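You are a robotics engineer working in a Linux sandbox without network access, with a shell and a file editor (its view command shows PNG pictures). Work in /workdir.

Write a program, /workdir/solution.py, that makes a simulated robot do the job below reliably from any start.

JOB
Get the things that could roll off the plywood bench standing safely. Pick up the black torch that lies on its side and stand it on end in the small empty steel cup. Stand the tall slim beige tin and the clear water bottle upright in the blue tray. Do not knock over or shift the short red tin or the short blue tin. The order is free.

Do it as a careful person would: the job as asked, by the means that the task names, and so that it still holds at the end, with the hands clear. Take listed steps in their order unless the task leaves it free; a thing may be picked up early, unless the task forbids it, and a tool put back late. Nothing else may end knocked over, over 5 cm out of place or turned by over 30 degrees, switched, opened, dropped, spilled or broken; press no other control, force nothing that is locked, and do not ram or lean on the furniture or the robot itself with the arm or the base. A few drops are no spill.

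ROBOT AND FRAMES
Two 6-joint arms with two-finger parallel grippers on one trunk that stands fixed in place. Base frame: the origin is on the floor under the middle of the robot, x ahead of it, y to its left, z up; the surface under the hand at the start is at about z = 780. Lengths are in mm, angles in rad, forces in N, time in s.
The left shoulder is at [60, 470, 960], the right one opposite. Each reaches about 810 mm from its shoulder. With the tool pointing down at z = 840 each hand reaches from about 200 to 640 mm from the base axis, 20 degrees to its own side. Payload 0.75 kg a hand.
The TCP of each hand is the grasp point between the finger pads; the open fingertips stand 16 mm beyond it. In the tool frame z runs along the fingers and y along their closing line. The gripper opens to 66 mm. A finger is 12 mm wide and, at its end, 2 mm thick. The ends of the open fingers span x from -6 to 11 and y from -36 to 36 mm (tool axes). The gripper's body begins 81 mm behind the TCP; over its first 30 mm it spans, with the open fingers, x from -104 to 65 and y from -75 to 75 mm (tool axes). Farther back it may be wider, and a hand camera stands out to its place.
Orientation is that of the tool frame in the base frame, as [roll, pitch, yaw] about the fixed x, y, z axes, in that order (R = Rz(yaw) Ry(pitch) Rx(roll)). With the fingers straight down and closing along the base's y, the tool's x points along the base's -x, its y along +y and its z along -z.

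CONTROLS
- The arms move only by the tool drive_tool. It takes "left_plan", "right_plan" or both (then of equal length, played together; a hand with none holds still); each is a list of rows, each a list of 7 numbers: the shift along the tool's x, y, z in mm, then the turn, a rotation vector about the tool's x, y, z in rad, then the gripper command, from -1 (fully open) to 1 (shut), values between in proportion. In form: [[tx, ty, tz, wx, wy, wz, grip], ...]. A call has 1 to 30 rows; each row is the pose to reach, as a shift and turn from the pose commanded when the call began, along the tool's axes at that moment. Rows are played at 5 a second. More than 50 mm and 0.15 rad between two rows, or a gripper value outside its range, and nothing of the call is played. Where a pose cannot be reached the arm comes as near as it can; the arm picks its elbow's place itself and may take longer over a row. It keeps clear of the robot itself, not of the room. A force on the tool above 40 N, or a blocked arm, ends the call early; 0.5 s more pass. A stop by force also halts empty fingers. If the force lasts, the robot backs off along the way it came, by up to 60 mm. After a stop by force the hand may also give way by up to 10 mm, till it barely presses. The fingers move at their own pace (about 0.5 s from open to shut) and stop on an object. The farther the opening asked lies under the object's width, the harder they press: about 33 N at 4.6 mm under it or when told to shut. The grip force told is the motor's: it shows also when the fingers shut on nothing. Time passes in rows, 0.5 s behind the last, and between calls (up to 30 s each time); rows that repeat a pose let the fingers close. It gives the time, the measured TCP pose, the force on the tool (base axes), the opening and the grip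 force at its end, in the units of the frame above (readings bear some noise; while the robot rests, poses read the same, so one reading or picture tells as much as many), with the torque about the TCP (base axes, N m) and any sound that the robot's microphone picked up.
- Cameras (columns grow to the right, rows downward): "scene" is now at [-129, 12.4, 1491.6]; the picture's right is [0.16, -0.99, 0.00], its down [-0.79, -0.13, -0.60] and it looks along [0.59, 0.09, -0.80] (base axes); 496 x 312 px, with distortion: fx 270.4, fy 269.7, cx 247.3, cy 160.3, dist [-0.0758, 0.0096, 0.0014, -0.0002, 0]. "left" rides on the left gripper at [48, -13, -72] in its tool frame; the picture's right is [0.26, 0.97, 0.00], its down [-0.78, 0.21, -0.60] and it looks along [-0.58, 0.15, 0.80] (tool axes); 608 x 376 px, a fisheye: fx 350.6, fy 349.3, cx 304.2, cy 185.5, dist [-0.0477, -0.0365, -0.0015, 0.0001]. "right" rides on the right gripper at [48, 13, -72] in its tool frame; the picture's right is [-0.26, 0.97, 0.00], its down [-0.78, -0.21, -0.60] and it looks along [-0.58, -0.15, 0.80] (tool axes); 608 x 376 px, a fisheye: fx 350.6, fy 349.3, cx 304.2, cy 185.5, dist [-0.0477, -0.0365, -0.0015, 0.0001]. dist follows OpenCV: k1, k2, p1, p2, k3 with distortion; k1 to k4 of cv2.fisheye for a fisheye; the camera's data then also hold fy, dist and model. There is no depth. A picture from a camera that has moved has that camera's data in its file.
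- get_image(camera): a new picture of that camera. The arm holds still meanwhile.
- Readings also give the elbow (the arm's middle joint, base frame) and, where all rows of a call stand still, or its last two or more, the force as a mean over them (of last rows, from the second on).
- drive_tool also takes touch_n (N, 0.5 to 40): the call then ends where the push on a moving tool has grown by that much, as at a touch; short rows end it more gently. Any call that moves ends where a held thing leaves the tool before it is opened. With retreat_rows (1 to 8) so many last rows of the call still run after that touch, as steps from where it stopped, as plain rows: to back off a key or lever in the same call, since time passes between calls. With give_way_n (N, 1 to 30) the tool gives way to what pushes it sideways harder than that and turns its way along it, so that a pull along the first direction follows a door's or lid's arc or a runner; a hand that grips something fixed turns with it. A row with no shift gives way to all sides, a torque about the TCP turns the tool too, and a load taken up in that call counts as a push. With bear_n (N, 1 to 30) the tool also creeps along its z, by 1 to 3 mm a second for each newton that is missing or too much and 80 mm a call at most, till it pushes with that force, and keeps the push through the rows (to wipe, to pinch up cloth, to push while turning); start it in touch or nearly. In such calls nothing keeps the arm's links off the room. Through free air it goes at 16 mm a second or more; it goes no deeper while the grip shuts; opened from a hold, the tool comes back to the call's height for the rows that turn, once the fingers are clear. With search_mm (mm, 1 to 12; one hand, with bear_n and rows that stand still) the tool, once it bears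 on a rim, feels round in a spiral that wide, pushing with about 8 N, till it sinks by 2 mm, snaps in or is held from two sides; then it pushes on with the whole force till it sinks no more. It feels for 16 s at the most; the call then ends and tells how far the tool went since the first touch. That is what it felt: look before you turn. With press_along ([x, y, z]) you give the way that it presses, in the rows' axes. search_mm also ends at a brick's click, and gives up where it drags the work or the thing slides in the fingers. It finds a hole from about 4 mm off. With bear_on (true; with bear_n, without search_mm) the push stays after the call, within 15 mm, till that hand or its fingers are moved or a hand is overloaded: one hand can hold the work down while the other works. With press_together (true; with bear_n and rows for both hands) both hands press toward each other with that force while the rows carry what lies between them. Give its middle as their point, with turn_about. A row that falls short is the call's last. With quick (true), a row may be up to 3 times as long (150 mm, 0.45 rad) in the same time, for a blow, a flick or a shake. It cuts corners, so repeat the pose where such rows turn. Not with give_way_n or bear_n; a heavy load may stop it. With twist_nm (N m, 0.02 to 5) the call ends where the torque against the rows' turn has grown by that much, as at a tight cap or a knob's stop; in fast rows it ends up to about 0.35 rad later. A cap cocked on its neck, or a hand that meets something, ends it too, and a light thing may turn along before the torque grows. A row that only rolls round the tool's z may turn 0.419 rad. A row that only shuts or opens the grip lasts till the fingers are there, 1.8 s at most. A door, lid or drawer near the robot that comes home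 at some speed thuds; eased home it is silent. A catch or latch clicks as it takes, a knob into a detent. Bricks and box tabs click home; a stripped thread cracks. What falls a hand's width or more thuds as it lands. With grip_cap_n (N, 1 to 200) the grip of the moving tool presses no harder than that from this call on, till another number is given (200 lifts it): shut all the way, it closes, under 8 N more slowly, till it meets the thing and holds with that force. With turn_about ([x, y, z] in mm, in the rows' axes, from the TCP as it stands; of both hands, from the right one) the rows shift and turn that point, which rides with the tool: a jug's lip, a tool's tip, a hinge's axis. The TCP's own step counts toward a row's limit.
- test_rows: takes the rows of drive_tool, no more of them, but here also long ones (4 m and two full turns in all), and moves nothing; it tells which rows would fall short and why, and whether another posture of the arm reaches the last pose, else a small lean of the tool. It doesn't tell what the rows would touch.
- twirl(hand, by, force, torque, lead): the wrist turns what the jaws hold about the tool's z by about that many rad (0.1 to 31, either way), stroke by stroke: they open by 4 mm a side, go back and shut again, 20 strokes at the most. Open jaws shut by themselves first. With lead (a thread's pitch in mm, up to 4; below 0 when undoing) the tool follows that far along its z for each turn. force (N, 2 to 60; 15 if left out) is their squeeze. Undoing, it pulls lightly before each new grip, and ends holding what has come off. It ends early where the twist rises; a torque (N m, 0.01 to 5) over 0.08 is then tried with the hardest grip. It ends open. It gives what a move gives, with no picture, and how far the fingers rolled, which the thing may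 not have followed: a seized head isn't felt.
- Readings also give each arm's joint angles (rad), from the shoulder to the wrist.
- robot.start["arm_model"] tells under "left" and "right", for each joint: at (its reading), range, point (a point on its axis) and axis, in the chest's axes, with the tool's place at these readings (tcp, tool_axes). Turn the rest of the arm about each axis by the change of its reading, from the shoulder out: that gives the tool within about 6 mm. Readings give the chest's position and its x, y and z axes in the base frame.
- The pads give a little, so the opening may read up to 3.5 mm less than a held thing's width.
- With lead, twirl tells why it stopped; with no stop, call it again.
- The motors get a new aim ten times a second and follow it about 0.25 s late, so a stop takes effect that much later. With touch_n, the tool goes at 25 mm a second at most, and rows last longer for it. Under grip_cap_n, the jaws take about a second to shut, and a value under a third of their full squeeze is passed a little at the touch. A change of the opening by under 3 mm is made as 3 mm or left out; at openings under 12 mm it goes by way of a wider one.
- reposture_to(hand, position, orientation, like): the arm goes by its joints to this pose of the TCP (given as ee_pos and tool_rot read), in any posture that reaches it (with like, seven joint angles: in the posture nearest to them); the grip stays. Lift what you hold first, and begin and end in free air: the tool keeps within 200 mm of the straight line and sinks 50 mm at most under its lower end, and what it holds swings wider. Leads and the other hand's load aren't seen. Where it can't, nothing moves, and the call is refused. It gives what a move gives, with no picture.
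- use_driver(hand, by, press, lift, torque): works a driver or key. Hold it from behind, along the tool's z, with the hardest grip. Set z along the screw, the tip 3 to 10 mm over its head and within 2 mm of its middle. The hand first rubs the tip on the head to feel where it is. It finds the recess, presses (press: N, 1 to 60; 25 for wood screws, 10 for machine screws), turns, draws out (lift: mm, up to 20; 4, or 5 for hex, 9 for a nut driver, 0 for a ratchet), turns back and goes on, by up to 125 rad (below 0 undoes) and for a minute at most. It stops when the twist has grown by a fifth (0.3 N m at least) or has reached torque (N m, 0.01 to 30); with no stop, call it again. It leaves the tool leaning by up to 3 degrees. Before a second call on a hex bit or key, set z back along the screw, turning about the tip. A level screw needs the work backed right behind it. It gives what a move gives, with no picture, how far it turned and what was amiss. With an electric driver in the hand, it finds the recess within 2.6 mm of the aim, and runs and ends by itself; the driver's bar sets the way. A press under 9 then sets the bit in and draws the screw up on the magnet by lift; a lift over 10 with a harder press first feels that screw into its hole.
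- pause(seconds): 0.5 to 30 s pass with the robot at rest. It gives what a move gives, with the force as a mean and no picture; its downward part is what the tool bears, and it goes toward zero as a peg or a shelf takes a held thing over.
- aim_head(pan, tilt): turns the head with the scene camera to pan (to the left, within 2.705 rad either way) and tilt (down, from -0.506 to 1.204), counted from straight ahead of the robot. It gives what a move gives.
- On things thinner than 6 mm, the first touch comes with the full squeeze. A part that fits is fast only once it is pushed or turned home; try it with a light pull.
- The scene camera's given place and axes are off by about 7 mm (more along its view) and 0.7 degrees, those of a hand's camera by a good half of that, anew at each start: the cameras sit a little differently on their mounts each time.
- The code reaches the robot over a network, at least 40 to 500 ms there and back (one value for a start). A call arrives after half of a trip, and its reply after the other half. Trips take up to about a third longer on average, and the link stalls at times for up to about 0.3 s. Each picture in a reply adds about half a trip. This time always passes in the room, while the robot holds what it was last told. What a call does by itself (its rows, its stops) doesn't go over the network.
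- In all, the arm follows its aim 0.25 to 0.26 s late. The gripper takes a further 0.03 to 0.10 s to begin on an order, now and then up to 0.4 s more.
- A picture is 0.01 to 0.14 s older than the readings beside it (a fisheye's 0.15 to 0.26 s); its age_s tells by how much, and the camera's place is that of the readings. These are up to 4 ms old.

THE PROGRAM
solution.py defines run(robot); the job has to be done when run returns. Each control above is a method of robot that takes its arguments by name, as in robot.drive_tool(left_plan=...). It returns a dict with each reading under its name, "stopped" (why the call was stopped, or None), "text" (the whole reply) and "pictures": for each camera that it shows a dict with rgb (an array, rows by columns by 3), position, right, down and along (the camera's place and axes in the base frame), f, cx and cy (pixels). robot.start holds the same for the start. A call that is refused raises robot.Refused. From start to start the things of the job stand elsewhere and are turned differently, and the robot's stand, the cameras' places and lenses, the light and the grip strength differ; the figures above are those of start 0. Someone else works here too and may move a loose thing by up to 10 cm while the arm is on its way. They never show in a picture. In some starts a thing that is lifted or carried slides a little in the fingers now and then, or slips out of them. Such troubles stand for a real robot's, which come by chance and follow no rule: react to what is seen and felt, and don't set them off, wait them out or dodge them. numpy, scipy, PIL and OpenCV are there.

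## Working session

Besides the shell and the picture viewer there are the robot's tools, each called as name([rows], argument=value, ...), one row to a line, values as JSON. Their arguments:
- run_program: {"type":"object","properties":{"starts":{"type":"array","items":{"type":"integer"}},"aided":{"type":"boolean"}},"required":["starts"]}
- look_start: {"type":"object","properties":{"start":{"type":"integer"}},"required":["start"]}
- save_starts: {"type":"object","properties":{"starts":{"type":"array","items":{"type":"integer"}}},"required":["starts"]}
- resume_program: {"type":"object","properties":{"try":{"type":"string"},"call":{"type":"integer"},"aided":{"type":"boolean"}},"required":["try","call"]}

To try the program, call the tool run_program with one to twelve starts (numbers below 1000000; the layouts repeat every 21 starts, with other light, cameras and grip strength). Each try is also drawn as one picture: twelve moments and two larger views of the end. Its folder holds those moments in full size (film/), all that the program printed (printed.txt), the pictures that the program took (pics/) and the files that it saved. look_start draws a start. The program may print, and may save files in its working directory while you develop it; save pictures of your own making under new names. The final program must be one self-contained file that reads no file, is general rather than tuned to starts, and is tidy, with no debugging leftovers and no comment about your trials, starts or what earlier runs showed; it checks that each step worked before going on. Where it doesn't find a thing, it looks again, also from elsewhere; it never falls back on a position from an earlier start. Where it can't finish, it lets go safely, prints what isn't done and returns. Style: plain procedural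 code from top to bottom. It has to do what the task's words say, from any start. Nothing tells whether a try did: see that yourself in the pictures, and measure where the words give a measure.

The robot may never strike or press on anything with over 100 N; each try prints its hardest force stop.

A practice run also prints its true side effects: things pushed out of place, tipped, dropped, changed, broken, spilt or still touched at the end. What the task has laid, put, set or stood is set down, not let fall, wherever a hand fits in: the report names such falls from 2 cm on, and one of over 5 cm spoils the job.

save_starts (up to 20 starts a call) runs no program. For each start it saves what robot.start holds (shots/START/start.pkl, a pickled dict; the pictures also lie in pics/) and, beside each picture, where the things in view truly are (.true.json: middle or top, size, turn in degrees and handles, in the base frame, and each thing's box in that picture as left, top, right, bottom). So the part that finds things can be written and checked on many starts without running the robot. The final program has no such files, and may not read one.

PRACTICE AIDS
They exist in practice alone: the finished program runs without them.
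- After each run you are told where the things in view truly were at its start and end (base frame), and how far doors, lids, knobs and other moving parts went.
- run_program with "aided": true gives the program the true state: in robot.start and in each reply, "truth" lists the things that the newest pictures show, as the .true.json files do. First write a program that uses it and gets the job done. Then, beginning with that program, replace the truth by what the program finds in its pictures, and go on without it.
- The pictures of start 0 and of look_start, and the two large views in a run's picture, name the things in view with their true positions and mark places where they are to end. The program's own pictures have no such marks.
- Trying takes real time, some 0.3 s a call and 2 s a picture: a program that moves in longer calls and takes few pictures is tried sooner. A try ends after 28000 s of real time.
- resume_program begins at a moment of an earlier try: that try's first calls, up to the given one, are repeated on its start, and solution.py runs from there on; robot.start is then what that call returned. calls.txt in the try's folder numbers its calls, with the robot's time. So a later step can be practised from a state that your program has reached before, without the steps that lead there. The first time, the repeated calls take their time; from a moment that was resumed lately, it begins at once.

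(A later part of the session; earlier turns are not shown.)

View /workdir/v/a.png

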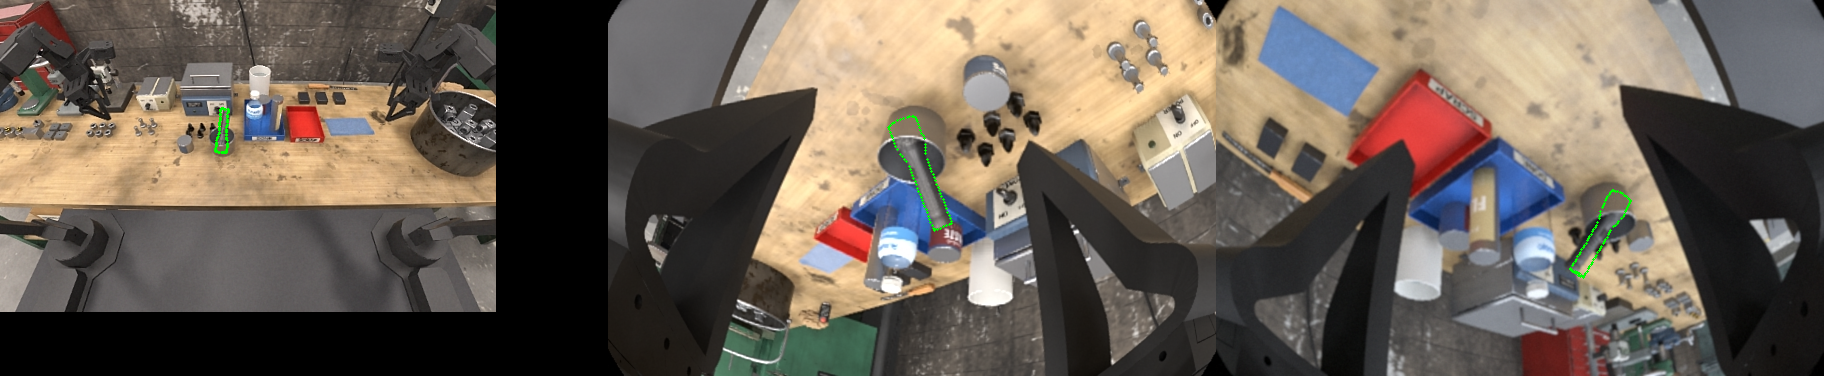

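```bash
cd /workdir && ls && wc -l src/*.py && cat src/1_base.py src/2_camera.py src/3_calib.py
```

```text
ba.py
ba2.py
build.py
dev.py
devwrap.py
ed.py
fing.py
fing2.py
fric.py
hand.py
kin.py
lib.py
mont.py
pics
prof.py
reg.py
replay.py
runs
shots
show.py
solution.py
src
src_v1
src_v2
src_v3
src_v4
start0
t1.py
t10.py
t11.py
t12.py
t13.py
t14.py
t15.py
t16.py
t17.py
t18.py
t19.py
t2.py
t20.py
t21.py
t22.py
t23.py
t3.py
t4.py
t5.py
t6.py
t7.py
t8.py
t9.py
tl.py
v
  122 src/1_base.py
   97 src/2_camera.py
  125 src/3_calib.py
  339 src/4_find.py
  226 src/5_plan.py
  120 src/6_motion.py
  307 src/7_job.py
 1336 total
"""Stand the torch in the steel cup, and the tall tin and the water bottle in the blue tray.

The arms are first calibrated against the scene camera by means of the marks on the bench.
Things are found by fitting their outlines to the pictures. Each one is then moved along a
path checked for clearance, with a look before every grasp and release, and the bench is
surveyed again until all three are seen standing in their places. Lengths are in mm.
"""
import itertools
from types import SimpleNamespace

import cv2
import numpy as np
from scipy.spatial.transform import Rotation

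BENCH = 780.0
UP = np.array([0.0, 0.0, 1.0])
SIDE = {"left": 1, "right": -1}
OPENING = 66.0
HOME = {"tin": "tray", "bottle": "tray", "torch": "cup"}


# ---------------------------------------------------------------- geometry

def unit(v):
    return v / (np.linalg.norm(v, axis=-1, keepdims=True) + 1e-9)


def turn(rotvec):
    return Rotation.from_rotvec(rotvec).as_matrix()


def rotvec_of(R):
    return Rotation.from_matrix(R).as_rotvec()


def rot_z(a):
    c, s = np.cos(a), np.sin(a)
    return np.array([[c, -s, 0], [s, c, 0], [0, 0, 1.0]])


def rot_y(a):
    c, s = np.cos(a), np.sin(a)
    return np.array([[c, 0, s], [0, 1.0, 0], [-s, 0, c]])


def compose(a, b):
    """Poses are pairs (position, rotation matrix); b is given in the frame of a."""
    return a[0] + a[1] @ b[0], a[1] @ b[1]


def inverse(pose):
    return -pose[1].T @ pose[0], pose[1].T


def shifted(pose, by):
    return pose[0] + by, pose[1]


def lean(pose):
    """Angle in degrees between the z axis of a pose and the vertical."""
    return np.degrees(np.arccos(np.clip(pose[1][2, 2], -1, 1)))


# ---------------------------------------------------------------- arm kinematics

UPPER_ARM = np.array([60.0, 0.0, 300.0])
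FOREARM = 300.0
HAND = 200.0

# An arm's calibration: joint offsets, turn and shift of its base, turn and shift of its camera.
OFFSETS, BASE_TURN, BASE_SHIFT = slice(0, 6), slice(6, 9), slice(9, 12)
CAMERA_TURN, CAMERA_SHIFT = slice(12, 15), slice(15, 18)
ARM_SPREAD = np.repeat([0.01, 0.05, 0.005, 9.0, 0.007, 5.0], 3)


def shoulder(hand):
    return np.array([60.0, 470.0 * SIDE[hand], 960.0])


def forward(hand, q):
    """Nominal tool pose for six joint angles."""
    s = SIDE[hand]
    R = rot_z(-s * q[0]) @ rot_y(q[1])
    elbow = shoulder(hand) + R @ UPPER_ARM
    R = R @ rot_y(q[2])
    wrist = elbow + R[:, 2] * FOREARM
    R = R @ rot_z(-s * q[3]) @ rot_y(q[4]) @ rot_z(-s * q[5])
    return wrist + R[:, 2] * HAND, R


def backward(hand, pose):
    """The two sets of joint angles (wrist bent either way) for a nominal pose, or none."""
    s = SIDE[hand]
    w = pose[0] - pose[1][:, 2] * HAND - shoulder(hand)
    upper, crook = np.linalg.norm(UPPER_ARM), np.arctan2(UPPER_ARM[0], UPPER_ARM[2])
    cosine = (w @ w - upper ** 2 - FOREARM ** 2) / (2 * upper * FOREARM)
    if abs(cosine) > 1:
        return []
    bend = np.arccos(cosine)
    heading = np.arctan2(w[1], w[0])
    pitch = np.arctan2(np.hypot(w[0], w[1]), w[2])
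    pitch -= np.arctan2(FOREARM * np.sin(bend), upper + FOREARM * cosine)
    M = (rot_z(heading) @ rot_y(pitch + bend)).T @ pose[1]
    return [np.array([-s * heading, pitch - crook, bend + crook,
                      -s * np.arctan2(g * M[1, 2], g * M[0, 2]),
                      g * np.arccos(np.clip(M[2, 2], -1, 1)),
                      -s * np.arctan2(g * M[2, 1], -g * M[2, 0])]) for g in (1, -1)]


def base_error(hand, cal):
    R = turn(cal[BASE_TURN])
    return shoulder(hand) - R @ shoulder(hand) + cal[BASE_SHIFT], R


def tool_pose(hand, q, cal):
    """Where the tool truly is at these joint readings."""
    return compose(base_error(hand, cal), forward(hand, q + cal[OFFSETS]))


def joints_of(reading, hand):
    return np.array(reading[hand + "_joint angles"], float)[[0, 1, 3, 4, 5, 6]]


# ---------------------------------------------------------------- cameras

# Outline of one open fingertip in the tool frame, and the corners of what a finger hides.
FINGERTIP = np.array([[12.2, 54.1, -15], [6.7, 34.45, 19.5], [-4.05, 34.4, 19.5], [-20.6, 39.1, -25]])
FINGER_HULL = np.vstack([FINGERTIP, [[-30, 41, -55], [0, 75, -70], [26, 62, -52], [19, 61, -38]]])


def given_pose(picture):
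    u, _, vt = np.linalg.svd(np.array([picture[k] for k in ("right", "down", "along")], float).T)
    return np.array(picture["position"], float), u @ vt


def make_view(picture, pose):
    """A picture with its lens data, gradients and colours measured against the plywood."""
    view = SimpleNamespace(pose=pose, fisheye=picture.get("model") == "fisheye", fields={}, things={},
                           focal=np.array([picture["f"], picture["fy"]]),
                           centre=np.array([picture["cx"], picture["cy"]]),
                           dist=np.array(picture["dist"], float))
    smooth = cv2.GaussianBlur(picture["rgb"].astype(np.float32), (0, 0), 0.9) + 6
    r, g, b = cv2.split(smooth)
    light, warm, tint = (r + g + b) / 3, np.log(r / b), np.log(g * g / (r * b))
    woody = (warm > 0.2) & (warm < 1.0) & (abs(tint - 0.1) < 0.25) & (light > 70)
    if woody.sum() < 500:
        woody = light > 0
    level = np.percentile(light[woody], 60)
    view.light = light = light / level
    warm, tint = warm - np.median(warm[woody]), tint - np.median(tint[woody])
    grey = ramp(warm, -0.18, -0.36) * ramp(warm, -1.15, -0.85) * ramp(tint, -0.45, -0.3)
    view.colour = {
        "wood": (abs(warm) < 0.28) & (abs(tint) < 0.14) & (light > 0.45),
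        "grey": grey * ramp(light, 0.25, 0.45),
        "dark": ramp(light, 0.85, 0.65) * ramp(warm, -0.05, -0.25) * ramp(warm, -1.15, -0.85),
        "white": ramp(warm, -0.18, -0.36) * ramp(light, 0.7, 0.95),
        "blue": ramp(warm, -0.75, -1.0),
    }
    view.channels = np.dstack([light, (r - b) / level, (2 * g - r - b) / level]).astype(np.float32)
    gx, gy = (cv2.Sobel(view.channels, cv2.CV_32F, *d, scale=0.125) for d in ((1, 0), (0, 1)))
    view.tensor = np.dstack([(gx * gx).sum(2), (gx * gy).sum(2), (gy * gy).sum(2)])
    view.free = np.zeros(light.shape, np.uint8)
    view.free[3:-3, 3:-3] = 1
    return view


def mark_changes(view, earlier):
    difference = abs(view.channels - earlier.channels).sum(2)
    view.changed = ramp(cv2.GaussianBlur(difference, (0, 0), 1.0), 0.12, 0.3)


def ramp(x, zero, one):
    return np.clip((x - zero) / (one - zero), 0, 1)


def to_pixels(view, local):
    """Pixels of points given in the camera's own frame."""
    x, y, z, d = local[..., 0], local[..., 1], local[..., 2], view.dist.tolist()
    if view.fisheye:
        r = np.sqrt(x * x + y * y) + 1e-6
        angle = np.minimum(np.arctan2(r, z), 1.3)
        a2 = angle * angle
        scale = angle * (1 + a2 * (d[0] + a2 * (d[1] + a2 * (d[2] + a2 * d[3])))) / r
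        u, v = x * scale, y * scale
    else:
        x, y = x / np.maximum(z, 1), y / np.maximum(z, 1)
        r2 = np.minimum(x * x + y * y, 3)
        k = 1 + r2 * (d[0] + r2 * (d[1] + r2 * d[4]))
        u = x * k + 2 * d[2] * x * y + d[3] * (r2 + 2 * x * x)
        v = y * k + d[2] * (r2 + 2 * y * y) + 2 * d[3] * x * y
    return (np.stack([u, v], -1) * view.focal + view.centre).astype(np.float32)


def project(view, points, pose=None):
    position, R = pose or view.pose
    return to_pixels(view, (points - position) @ R)


def sample(image, pixels, mode=cv2.INTER_LINEAR):
    """Values of an image at a two-dimensional array of pixels; zero outside it."""
    return cv2.remap(image, np.ascontiguousarray(pixels, np.float32), None, mode)


def hide_fingers(view, mount, width):
    for s in (1, -1):
        corners = (FINGER_HULL - [0, (OPENING - width) / 2, 0]) * [1, s, 1]
        rim = np.linspace(corners, np.roll(corners, -1, 0), 6, axis=1).reshape(-1, 3)
        polygon = [project(view, rim, mount).astype(np.int32)]
        cv2.fillPoly(view.free, polygon, 0)
        cv2.polylines(view.free, polygon, True, 0, 9)


def hide_balls(view, centres, radii):
    local = (centres - view.pose[0]) @ view.pose[1]
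    sizes = view.focal[0] * radii / np.maximum(local[:, 2], 1)
    for (u, v), size, depth in zip(to_pixels(view, local), sizes, local[:, 2]):
        if depth > 60:
            cv2.circle(view.free, (int(u), int(v)), int(size + 2), 0, -1)


# ---------------------------------------------------------------- calibration

SCENE_SPREAD = np.repeat([0.012, 7.0], 3)


def nudged(pose, rotvec, shift):
    return pose[0] + shift, turn(rotvec) @ pose[1]


def camera_mount(nominal, cal):
    """The camera in the tool frame. It turns about the fingertips, which fix its shift."""
    R, tips = turn(cal[CAMERA_TURN]), UP * FINGERTIP[1, 2]
    return tips + R @ (nominal[0] + cal[CAMERA_SHIFT] - tips), R @ nominal[1]


def mount_from_fingertips(views, nominal):
    """Shift of a hand's camera on its mount, from where its pictures show the open fingertips."""
    image = np.mean([np.log(v.light + 0.06) for v in views], 0).astype(np.float32)
    gradient = np.dstack([cv2.Sobel(image, cv2.CV_32F, *d) for d in ((1, 0), (0, 1))])
    edge = np.linspace(FINGERTIP[:-1], FINGERTIP[1:], 12, axis=1)[:, 1:-1]
    along = np.repeat(unit(np.diff(FINGERTIP, axis=0)), 10, 0)
    mirror = np.repeat([[1, 1, 1], [1, -1, 1]], 30, 0)
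    points, along = np.tile(edge.reshape(-1, 3), (2, 1)) * mirror, np.tile(along, (2, 1)) * mirror
    d = unit(project(views[0], points + along, nominal) - project(views[0], points, nominal))
    outward = np.c_[-d[:, 1], d[:, 0]] * mirror[:, 1:2]
    shift = np.zeros(3)
    for step, count in ((1.0, 18), (0.4, 5), (0.1, 5)):
        steps = np.arange(-count, count + 1) * step
        shifts = shift + np.array(list(itertools.product(steps, repeat=3)))
        shifts = shifts[np.linalg.norm(shifts - shift, axis=1) <= count * step]
        field = cv2.GaussianBlur(gradient, (0, 0), max(0.5, 2 * step))
        contrast = (sample(field, project(views[0], points - shifts[:, None], nominal)) * outward).sum(2)
        shift = shifts[np.tanh(contrast).mean(1).argmax()]
    return shift


def bench_map(view, pose, cell):
    """The marks on the plywood as seen from above, where they can be seen, and the map's grid."""
    x, y = np.meshgrid(np.arange(200, 800, cell), np.arange(-640, 640, cell), indexing="ij")
    grid = np.dstack([x, y, np.full_like(x, BENCH)])
    pixels, sight = project(view, grid, pose), unit(grid - pose[0])
    bare = cv2.erode(view.colour["wood"].astype(np.uint8), np.ones((5, 5), np.uint8)) * view.free
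    mask = sample(bare, pixels, cv2.INTER_NEAREST) * (sight @ pose[1][:, 2] > 0.5) * (sight[..., 2] < -0.4)
    mask = mask.astype(np.float32)
    image = sample(np.log(view.light).astype(np.float32), pixels) * mask
    fine, broad = (cv2.GaussianBlur(image, (0, 0), s / cell) / (cv2.GaussianBlur(mask, (0, 0), s / cell) + 1e-4)
                   for s in (2.5 if view.fisheye else 1.2, 9.0))
    return np.clip(fine - broad, -0.12, 0.06) * mask, mask, grid


def match_patches(seen, reference, half, reach):
    """Pairs of bench points at which two maps show the same marks."""
    (a, mask_a, grid), (b, mask_b, _) = seen, reference
    cell, margin = grid[1, 0, 0] - grid[0, 0, 0], half + reach
    b, mask_b = np.pad(b, reach), np.pad(mask_b, reach)
    offsets, pairs = np.arange(-half, half + 1), []
    for i, j in itertools.product(*(range(half, n - half, half * 2 // 3) for n in a.shape)):
        patch = np.s_[i - half:i + half + 1, j - half:j + half + 1]
        window = np.s_[i - half:i + margin + reach + 1, j - half:j + margin + reach + 1]
        if mask_a[patch].mean() < 0.7 or mask_b[window].mean() < 0.4:
            continue
        score = cv2.matchTemplate(b[window], a[patch], cv2.TM_CCOEFF_NORMED)
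        y, x = np.unravel_index(score.argmax(), score.shape)
        if score[y, x] < 0.55 or min(x, y) == 0 or max(x, y) == 2 * reach:
            continue
        n = score[y - 1:y + 2, x - 1:x + 2]
        cross = (n[0, 2] + n[2, 0] - n[2, 2] - n[0, 0]) / 4
        curvature = np.array([[2 * n[1, 1] - n[2, 1] - n[0, 1], cross], [cross, 2 * n[1, 1] - n[1, 2] - n[1, 0]]])
        if np.linalg.eigvalsh(curvature)[0] < 0.004 * cell ** 2:
            continue
        peak = np.linalg.solve(curvature, [n[2, 1] - n[0, 1], n[1, 2] - n[1, 0]]) / 2 + [y - reach, x - reach]
        energy = a[patch] ** 2 / (a[patch] ** 2).sum()
        point = grid[i, j] + cell * np.array([energy.sum(1) @ offsets, energy.sum(0) @ offsets, 0])
        pairs.append([point, point + cell * np.r_[peak, 0]])
    return np.array(pairs).reshape(-1, 2, 3)


def on_bench(pose, rays):
    rays = rays @ pose[1].T
    return pose[0][:2] + rays[:, :2] * ((BENCH - pose[0][2]) / rays[:, 2:])


def solve_calibration(scene, shots, mounts):
    """Fit the errors of the scene camera and both arms so that all pictures agree on the bench.

    shots are (hand, joint readings, view). Returns the scene camera's pose, each arm's
    calibration, and for each arm how many of its pictures came to agree with the scene picture.
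    """
    part = {"left": slice(6, 24), "right": slice(24, 42)}
    prior, spread = np.zeros(42), np.r_[SCENE_SPREAD, ARM_SPREAD, ARM_SPREAD]
    for hand in SIDE:
        views = [view for h, _, view in shots if h == hand]
        prior[part[hand]][CAMERA_SHIFT] = mount_from_fingertips(views, mounts[hand])
        spread[part[hand]][CAMERA_SHIFT] = 0.2
        for view in views:
            hide_fingers(view, camera_mount(mounts[hand], prior[part[hand]]), OPENING)

    def poses(x):
        return nudged(scene.pose, x[:3], x[3:6]), [
            compose(tool_pose(h, q, x[part[h]]), camera_mount(mounts[h], x[part[h]])) for h, q, _ in shots]

    def misses(x):
        above, cameras = poses(x)
        gaps = [on_bench(c, own) - on_bench(above, other) for c, (own, other) in zip(cameras, rays)]
        return np.vstack(gaps) * (scene.pose[0][2] - BENCH) / (above[0][2] - BENCH)

    x = prior.copy()
    for cell, half, reach, scales in ((3.0, 14, 24, (40, 25, 15, 10, 6, 4, 3)), (3.0, 12, 6, (6, 4, 2, 2)),
                                      (1.5, 18, 4, (2, 1, 1)), (1.5, 18, 3, (1, 0.7, 0.7))):
        above, cameras = poses(x)
        reference, rays = bench_map(scene, above, cell), []
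        for (_, _, view), camera in zip(shots, cameras):
            pairs = match_patches(bench_map(view, camera, cell), reference, half, reach)
            rays.append(((pairs[:, 0] - camera[0]) @ camera[1], (pairs[:, 1] - above[0]) @ above[1]))
        for scale in scales:
            miss = misses(x)
            weight = 0.5 / (scale + (miss ** 2).sum(1, keepdims=True) / scale)
            J = np.array([((misses(x + step * 1e-3) - miss) * weight).ravel() * 1e3 for step in np.diag(spread)])
            x -= spread * np.linalg.solve(J @ J.T + np.eye(42), J @ (miss * weight).ravel() + (x - prior) / spread)
    close = np.split(np.linalg.norm(misses(x), axis=1) < 1.5, np.cumsum([len(r[0]) for r in rays])[:-1])
    agreeing = {hand: sum(h == hand and c.sum() > max(25, 0.4 * len(c)) for (h, _, _), c in zip(shots, close))
                for hand in SIDE}
    return poses(x)[0], {hand: x[part[hand]] for hand in SIDE}, agreeing
```

```bash
cd /workdir && cat src/4_find.py
```

```text
# ---------------------------------------------------------------- finding things

# A thing's frame has its origin in the middle of the end it stands on, and z along its axis.
# walls: (height, radius) at both ends of a stretch whose flanks show in a picture.
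# rings: (height, radius, slopes in degrees of the normals of the faces that meet there).
# spots: (height, radius, slope of the normal, colour).
FOOT, BAND, LID, OPEN = (-90, 0), (0, 0), (0, 90), (-90, 90)
SHAPES = {
    "torch": dict(
        height=167, radius=22, walls=[(0, 21.7, 38, 21.7), (42, 21, 60, 14.5), (64, 14.2, 167, 14.2)],
        rings=[(0, 21.5, FOOT), (167, 14, LID)],
        spots=[(8, 21, 0, "dark"), (48, 18, 0, "dark"), (90, 14, 0, "dark"), (125, 14, 0, "dark"), (158, 14, 0, "dark")]),
    "tin": dict(
        height=170, radius=21, walls=[(0, 21, 170, 21)], rings=[(0, 21, FOOT), (170, 21, LID)],
        spots=[(170, 12, 90, "grey"), (0, 12, -90, "grey")]),
    "bottle": dict(
        height=206, radius=32, walls=[(103, 32, 134, 32), (136, 31.5, 156, 25.5), (194, 16, 206, 16)],
        rings=[(103, 32, BAND), (120, 32, BAND), (156, 25.5, OPEN), (206, 15.7, LID)],
        spots=[(111, 32, 0, "blue"), (128, 32, 0, "white"), (146, 28, 15, "white"), (205, 8, 80, "white")]),
    "cup": dict(
        height=70, radius=50, walls=[(0, 47, 70, 49)], rings=[(0, 47, FOOT), (70, 48.5, OPEN)],
        spots=[(70, 30, 90, "grey"), (70, -30, 90, "grey")]),
    "blue tin": dict(
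        height=50, radius=29, walls=[(0, 29, 50, 29)], rings=[(0, 29, FOOT), (50, 29, LID)],
        spots=[(50, 16, 90, "grey"), (50, -16, 90, "grey")]),
    "red tin": dict(
        height=70, radius=34, walls=[(0, 34, 70, 34)], rings=[(0, 34, FOOT), (70, 34, LID)],
        spots=[(70, 20, 90, "grey"), (70, -20, 90, "grey")]),
}
TRAY = np.array([120.0, 85.0, 35.0])
FLOOR = {"tray": 3.0, "cup": 4.0}
# Cylinders (radius, height) that enclose the solid things.
BULK = {"torch": [(22, 52), (15, 167)], "tin": [(21, 170)], "bottle": [(32, 150), (26, 172), (17, 206)],
        "blue tin": [(29, 50)], "red tin": [(34, 70)]}


def skin(name):
    """Points all over a thing, in its own frame."""
    around = np.linspace(0, 2 * np.pi, 10, False)
    return np.array([[r * np.cos(a), r * np.sin(a), h] for r, height in BULK[name]
                     for h in np.linspace(0, height, height // 25 + 1) for a in around])


def outside_tray(pose, points):
    return (abs((points - pose[0]) @ pose[1])[..., :2] - TRAY[:2]).max(-1)


def distance_to(name, pose, points):
    local = (points - pose[0]) @ pose[1]
    radius = np.hypot(local[..., 0], local[..., 1])
    if name == "tray":
        parts = [(abs(outside_tray(pose, points) + 1.5) - 1.5, TRAY[2])]
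    elif name == "cup":
        parts = [(abs(radius - 48) - 2, SHAPES[name]["height"])]
    else:
        parts = [(radius - r, height) for r, height in BULK[name]]
    gaps = []
    for side, height in parts:
        end = abs(local[..., 2] - height / 2) - height / 2
        gaps.append(np.where((side > 0) & (end > 0), np.hypot(side, end), np.maximum(side, end)))
    return np.min(gaps, 0)


def distance_to_gear(things, points):
    """Distance to the robot's deck and to the other gear at the back and the ends of the bench."""
    x, y, z = np.moveaxis(points - UP * BENCH, -1, 0)
    back = np.minimum(np.maximum(510 - x, z - 40), np.maximum(650 - x, z - 220))
    ends = np.max([250 - x, 580 - abs(y), z - 270], 0)
    if "tray" in things:
        back = np.maximum(back, 15 - outside_tray(things["tray"], points))
    if "cup" in things:
        back = np.maximum(back, 65 - np.linalg.norm((points - things["cup"][0])[..., :2], axis=-1))
    return np.min([np.maximum(x - 190, z - 55), back, ends], 0)


def round_outline(shape, eye, spacing):
    """Edge points of a round thing, their directions and whether they show, for eyes in its frame."""
    eye = eye.astype(np.float32)
    away, above = np.hypot(eye[:, :1], eye[:, 1:2]) + 1e-3, eye[:, 2:]
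    facing = np.arctan2(eye[:, 1:2], eye[:, :1])
    points, directions, shown = [], [], []
    for h0, r0, h1, r1 in shape["walls"]:
        count = max(1, round((h1 - h0) / spacing))
        h, r = (np.float32(a + (b - a) * (np.arange(count) + 0.5) / count) for a, b in ((h0, h1), (r0, r1)))
        slope = (r1 - r0) / (h1 - h0)
        cosine = (r0 + slope * (above - h0)) / away
        for side in (1, -1):
            angle = facing + side * np.arccos(np.clip(cosine, -1, 1)) + 0 * h
            c, s = np.cos(angle), np.sin(angle)
            points.append(np.dstack([r * c, r * s, h + 0 * c]))
            directions.append(np.dstack([slope * c, slope * s, 1 + 0 * c]))
            shown.append(abs(cosine + 0 * h) < 0.9)
    for h, r, slopes in shape["rings"]:
        around = np.linspace(0, 2 * np.pi, max(8, round(2 * np.pi * r / spacing)), False, dtype=np.float32)
        c, s = np.cos(facing + around), np.sin(facing + around)
        points.append(np.dstack([r * c, r * s, h + 0 * c]))
        directions.append(np.dstack([-s, c, 0 * c]))
        shown.append(np.any([np.cos(a) * (away * np.cos(around) - r) + np.sin(a) * (above - h) > 0.05 * away
                             for a in np.radians(slopes)], 0))
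    return np.hstack(points), np.hstack(directions), np.hstack(shown)


def outline(name, eye, spacing):
    if name != "tray":
        return round_outline(SHAPES[name], eye, spacing)
    corners = np.array([[1, 1, 1], [-1, 1, 1], [-1, -1, 1], [1, -1, 1]]) * (TRAY - [1, 1, 0])
    sides, count = np.roll(corners, -1, 0) - corners, round(100 / spacing)
    points = (corners[:, None] + sides[:, None] * (np.arange(count)[:, None] + 0.5) / count).reshape(1, -1, 3)
    directions = np.repeat(unit(sides), count, 0)[None]
    foot, outward = points * [1, 1, 0], np.cross(directions, UP)
    shown = ((eye[:, None] - foot) * outward).sum(2) > 0
    points, directions = np.hstack([points, foot]), np.hstack([directions, directions])
    return np.repeat(points, len(eye), 0), np.repeat(directions, len(eye), 0), np.hstack([shown | True, shown])


def colour_spots(name, eye):
    """(points, whether they show, colour) for each patch of a thing that has a known colour."""
    if name == "tray":
        points = np.array(list(itertools.product((-105, -50, 10, 105), (-65, 65), [TRAY[2]])))
        return [(np.repeat(points[None], len(eye), 0), np.ones((len(eye), 1)), "blue")]
    angle = np.arctan2(eye[:, 1:2], eye[:, :1]) + np.array([-0.6, 0, 0.6])
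    spots = []
    for h, r, slope, colour in SHAPES[name]["spots"]:
        points = np.dstack([r * np.cos(angle), r * np.sin(angle), h + 0 * angle])
        normal = np.dstack([np.cos(angle), np.sin(angle), 0 * angle]) * np.cos(np.radians(slope))
        normal = normal + UP * np.sin(np.radians(slope))
        spots.append((points, (unit(eye[:, None] - points) * normal).sum(2) > 0.15, colour))
    return spots


def in_camera(view, positions, rotations):
    """For many poses of a thing: the camera's place in its frame, and a function for its pixels."""
    eye = np.einsum("ni,nij->nj", view.pose[0] - positions, rotations)
    into = np.swapaxes(view.pose[1].T @ rotations, 1, 2).astype(np.float32)
    return eye, lambda points: to_pixels(view, (points - eye[:, None]).astype(np.float32) @ into)


def edge_field(view, blur):
    """Strength and doubled direction of the picture's edges, spread over so many pixels."""
    blur = max(1, round(blur))
    if blur not in view.fields:
        xx, xy, yy = cv2.split(view.tensor)
        field = np.dstack([xx - yy, 2 * xy])
        size = np.linalg.norm(field, axis=2, keepdims=True) + 1e-9
        field = cv2.GaussianBlur(field / size * np.sqrt(size) / (np.sqrt(size) + 0.025), (0, 0), blur)
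        view.fields[blur] = (field * (0.8 + 0.4 * blur)).astype(np.float32)
    return view.fields[blur]


def newly_covered(name, scene, positions, rotations):
    """How much of a thing would lie where the scene picture has changed since the start."""
    heights = np.linspace(5, SHAPES[name]["height"] - 5, 10)[:, None]
    pixels = project(scene, positions[:, None] + rotations[:, None, :, 2] * heights)
    seen = sample(scene.free, pixels, cv2.INTER_NEAREST)
    return (0.5 + (seen * sample(scene.changed, pixels)).sum(1)) / (0.5 + seen.sum(1))


def colour_match(name, views, positions, rotations):
    """How well the colours fit many poses.

    A fallen tin mirrors the bench, so it goes by the changes in the first view, the scene camera's.
    """
    total, weight = 0.25, 0.5
    for view in views:
        eye, pixels_of = in_camera(view, positions, rotations)
        for points, shown, colour in colour_spots(name, eye):
            pixels = pixels_of(points)
            seen = shown * sample(view.free, pixels, cv2.INTER_NEAREST)
            total = total + (seen * sample(view.colour[colour], pixels)).sum(1)
            weight = weight + seen.sum(1)
    if name != "tin":
        return total / weight
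    fallen = 0.75 * (rotations[:, 2, 2] < 0.9)
    return (1 - fallen) * total / weight + fallen * newly_covered(name, views[0], positions, rotations)


def edge_match(name, views, positions, rotations, step):
    total, weight = 0.0, 8.0
    for view in views:
        eye, pixels_of = in_camera(view, positions, rotations)
        points, directions, shown = outline(name, eye, 14)
        pixels = pixels_of(points)
        dx, dy = np.moveaxis(unit(pixels_of(points + directions) - pixels), 2, 0)
        blur = 0.5 * step * view.focal[0] / np.median(np.linalg.norm(eye - UP * 80, axis=1))
        field = sample(edge_field(view, min(blur, 8)), pixels)
        seen = shown * sample(view.free, pixels, cv2.INTER_NEAREST)
        total = total + (seen * np.clip(field[..., 0] * (dy * dy - dx * dx) - field[..., 1] * 2 * dx * dy, -0.3, 1)).sum(1)
        weight = weight + seen.sum(1)
    return total / weight


def behind_others(name, view, points):
    """Which of a thing's points the other known things hide in a view."""
    rays = points[:, None] + unit(view.pose[0] - points)[:, None] * np.arange(0, 240, 5.0)[:, None]
    hidden = np.zeros(len(points), bool)
    for other, pose in view.things.items():
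        if other != name:
            hidden |= (distance_to(other, pose, rays) < 1).any(1)
    return hidden


def nearest_edges(name, view, pose, reach):
    """The outline points that show in a view, each with the nearest edge within reach mm across it."""
    eye, pixels_of = in_camera(view, pose[0][None], pose[1][None])
    spacing = 5 if view.fisheye else 7
    points, directions, shown = outline(name, eye, spacing)
    pixels = pixels_of(points)
    along = (pixels_of(points + directions) - pixels)[0]
    keep = (shown * sample(view.free, pixels, cv2.INTER_NEAREST))[0] > 0
    keep[keep] = ~behind_others(name, view, points[0, keep] @ pose[1].T + pose[0])
    if not keep.any():
        return None
    points, pixels, along = points[0, keep], pixels[0, keep], along[keep]
    normal, scale = unit(along)[:, ::-1] * [1, -1], view.focal[0] / np.linalg.norm(points - eye, axis=1)
    span = np.maximum(1.5, reach * scale)
    steps = np.linspace(-1.1, 1.1, 2 * round(min(3 * span.max(), 40)) + 5)
    probes = pixels[:, None] + (normal * span[:, None])[:, None] * steps[:, None]
    xx, xy, yy = np.moveaxis(sample(view.tensor, probes, cv2.INTER_CUBIC), 2, 0)
    nx, ny = normal[:, :1], normal[:, 1:]
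    across = np.maximum(xx * nx * nx + 2 * xy * nx * ny + yy * ny * ny, 1e-12)
    strength = np.sqrt(across)
    clear = strength / (strength + 0.015) * ramp(across / (abs(xx + yy) + 1e-12), 0.7, 0.92)
    clear[:, 1:-1] *= (strength[:, 1:-1] >= strength[:, :-2]) & (strength[:, 1:-1] >= strength[:, 2:])
    clear[:, [0, -1]] = 0
    clear *= sample(view.free, probes, cv2.INTER_NEAREST)
    best = (clear * np.exp(-0.7 * steps ** 2)).argmax(1)
    return SimpleNamespace(view=view, points=points, normal=normal, gap=steps[best] * span,
                           slack=np.maximum(1, 0.35 * reach * scale), clear=clear[np.arange(len(best)), best],
                           share=np.sqrt(np.linalg.norm(along, axis=1) * spacing / 3))


def edges_in(name, views, pose, reach=1.5):
    return list(filter(None, (nearest_edges(name, view, pose, reach) for view in views)))


def rate(name, views, pose):
    """How well edges and colours bear out a pose, from 0 to 1, and how much of its outline is in sight."""
    edges = edges_in(name, views, pose)
    in_sight = sum(e.share.sum() for e in edges)
    matched = sum(e.share @ ramp(e.clear, 0.15, 0.55) for e in edges)
    return matched / (in_sight + 25) * (0.4 + 0.6 * colour_match(name, views, pose[0][None], pose[1][None])[0]), in_sight


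def fit(name, views, pose, frame, spread, reach=6.0):
    """Refine a pose on the pictures' edges; returns it with its rating.

    The thing may turn about and shift along the axes of frame by about spread (rad, mm).
    """
    def posed(x):
        x = x * spread
        return compose(frame, compose((x[3:], turn(x[:3])), compose(inverse(frame), pose)))

    x = np.zeros(6)
    for span in (reach, reach, 0.6 * reach, 0.4 * reach, 2.0, 1.5):
        trials, rows = [posed(x + 0.05 * step) for step in np.eye(7, 6, -1)], []
        for e in edges_in(name, views, trials[0], span):
            pixels = np.array([project(e.view, e.points @ R.T + p) for p, R in trials])
            slopes = ((pixels[1:] - pixels[0]) * e.normal).sum(2) / 0.05
            rows.append(np.vstack([slopes / e.slack, e.gap / e.slack, e.share * e.clear ** 2]))
        if not rows:
            break
        *J, gap, trust = np.hstack(rows)
        J, step = np.array(J), np.zeros(6)
        for _ in range(4):
            weight = trust / (1 + (gap - step @ J) ** 2)
            step = np.linalg.solve(J * weight @ J.T + np.eye(6), J @ (weight * gap) - x)
        x += step
    return posed(x), rate(name, views, posed(x))[0]


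def middle(name, pose):
    return pose[0] + pose[1][:, 2] * (SHAPES[name]["height"] / 2 if name in SHAPES else 0)


def fit_resting(name, views, pose, reach=6.0):
    give = 0.005 if lean(pose) < 5 else 0.03
    return fit(name, views, pose, (middle(name, pose), np.eye(3)), [give, give, 0.2, 8, 8, 2.5], reach)


def likeliest(name, views, positions, rotations, step):
    """The few poses among many, step mm apart, that best match the pictures."""
    def in_batches(match, *more):
        return np.concatenate([match(name, views, positions[i:i + 4000], rotations[i:i + 4000], *more)
                               for i in range(0, len(positions), 4000)])

    colours = in_batches(colour_match)
    keep = np.argsort(-colours)[:16000 if name == "tin" else 8000]
    positions, rotations = positions[keep], rotations[keep]
    scores = in_batches(edge_match, step) * (0.4 + 0.6 * colours[keep])
    poses = []
    for _ in range(5):
        k = scores.argmax()
        poses.append((positions[k], rotations[k]))
        scores[np.linalg.norm(positions - positions[k], axis=1) < 2.5 * step] = -1
    return poses


def find(name, views, area, tilts):
    """The best fitting pose, and its rating, of a thing that rests at one of these tilts in degrees.

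    Its middle is within area: x from, x to, y from, y to.
    """
    step = 7 if any(tilts) or name == "tray" else 4
    x, y = np.meshgrid(np.arange(area[0], area[1], step), np.arange(area[2], area[3], step))
    middles, rests = np.c_[x.ravel(), y.ravel(), np.full(x.size, BENCH)], []
    if name in HOME:
        middles = middles[distance_to_gear(views[0].things, middles + UP * 100) > 20]
    if not len(middles):
        return None, 0.0
    for tilt in tilts:
        R = rot_y(np.radians(tilt))
        rest = -middle(name, (np.zeros(3), R)) * [1, 1, 0] - UP * ((skin(name) @ R[2]).min() if tilt else 0), R
        yaws = range(-90, 90, 5) if name == "tray" else range(0, 360, 8) if tilt else [0]
        rests += [compose((np.zeros(3), rot_z(np.radians(yaw))), rest) for yaw in yaws]
    positions = np.vstack([middles + p for p, _ in rests])
    rotations = np.repeat([R for _, R in rests], len(middles), 0)
    return max((fit_resting(name, views, pose, step) for pose in likeliest(name, views, positions, rotations, step)),
               key=lambda found: found[1])


def find_in_hand(name, views, tool, grasp, gripped):
    """The pose and rating of a held thing, which may have swung or slid between the fingers.

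    It was last seen in grasp, and first gripped at the point gripped. It slides down sooner than up.
    """
    def merit(found):
        slide = compose(inverse(found[0]), tool)[0] - gripped
        return found[1] - 0.002 * np.linalg.norm(slide) - 0.01 * max(0, -slide[2] - 3)

    def best_fit(poses):
        return max((fit(name, views, pose, tool, [0.01, 0.08, 0.02, 4, 1, 4], 4) for pose in poses), key=merit)

    held = inverse(grasp)
    moves = itertools.product(np.arange(-1.2, 1.21, 0.06), range(-8, 9, 4), range(-16, 9, 4))
    poses = [compose(tool, compose((np.zeros(3), rot_y(swing)), shifted(held, held[1] @ [across, 0, along])))
             for swing, across, along in moves]
    pose = best_fit([compose(tool, held)] + likeliest(name, views, *map(np.array, zip(*poses)), 4))[0]
    return best_fit([shifted(pose, along * pose[1][:, 2]) for along in range(-24, 13, 6)])
```

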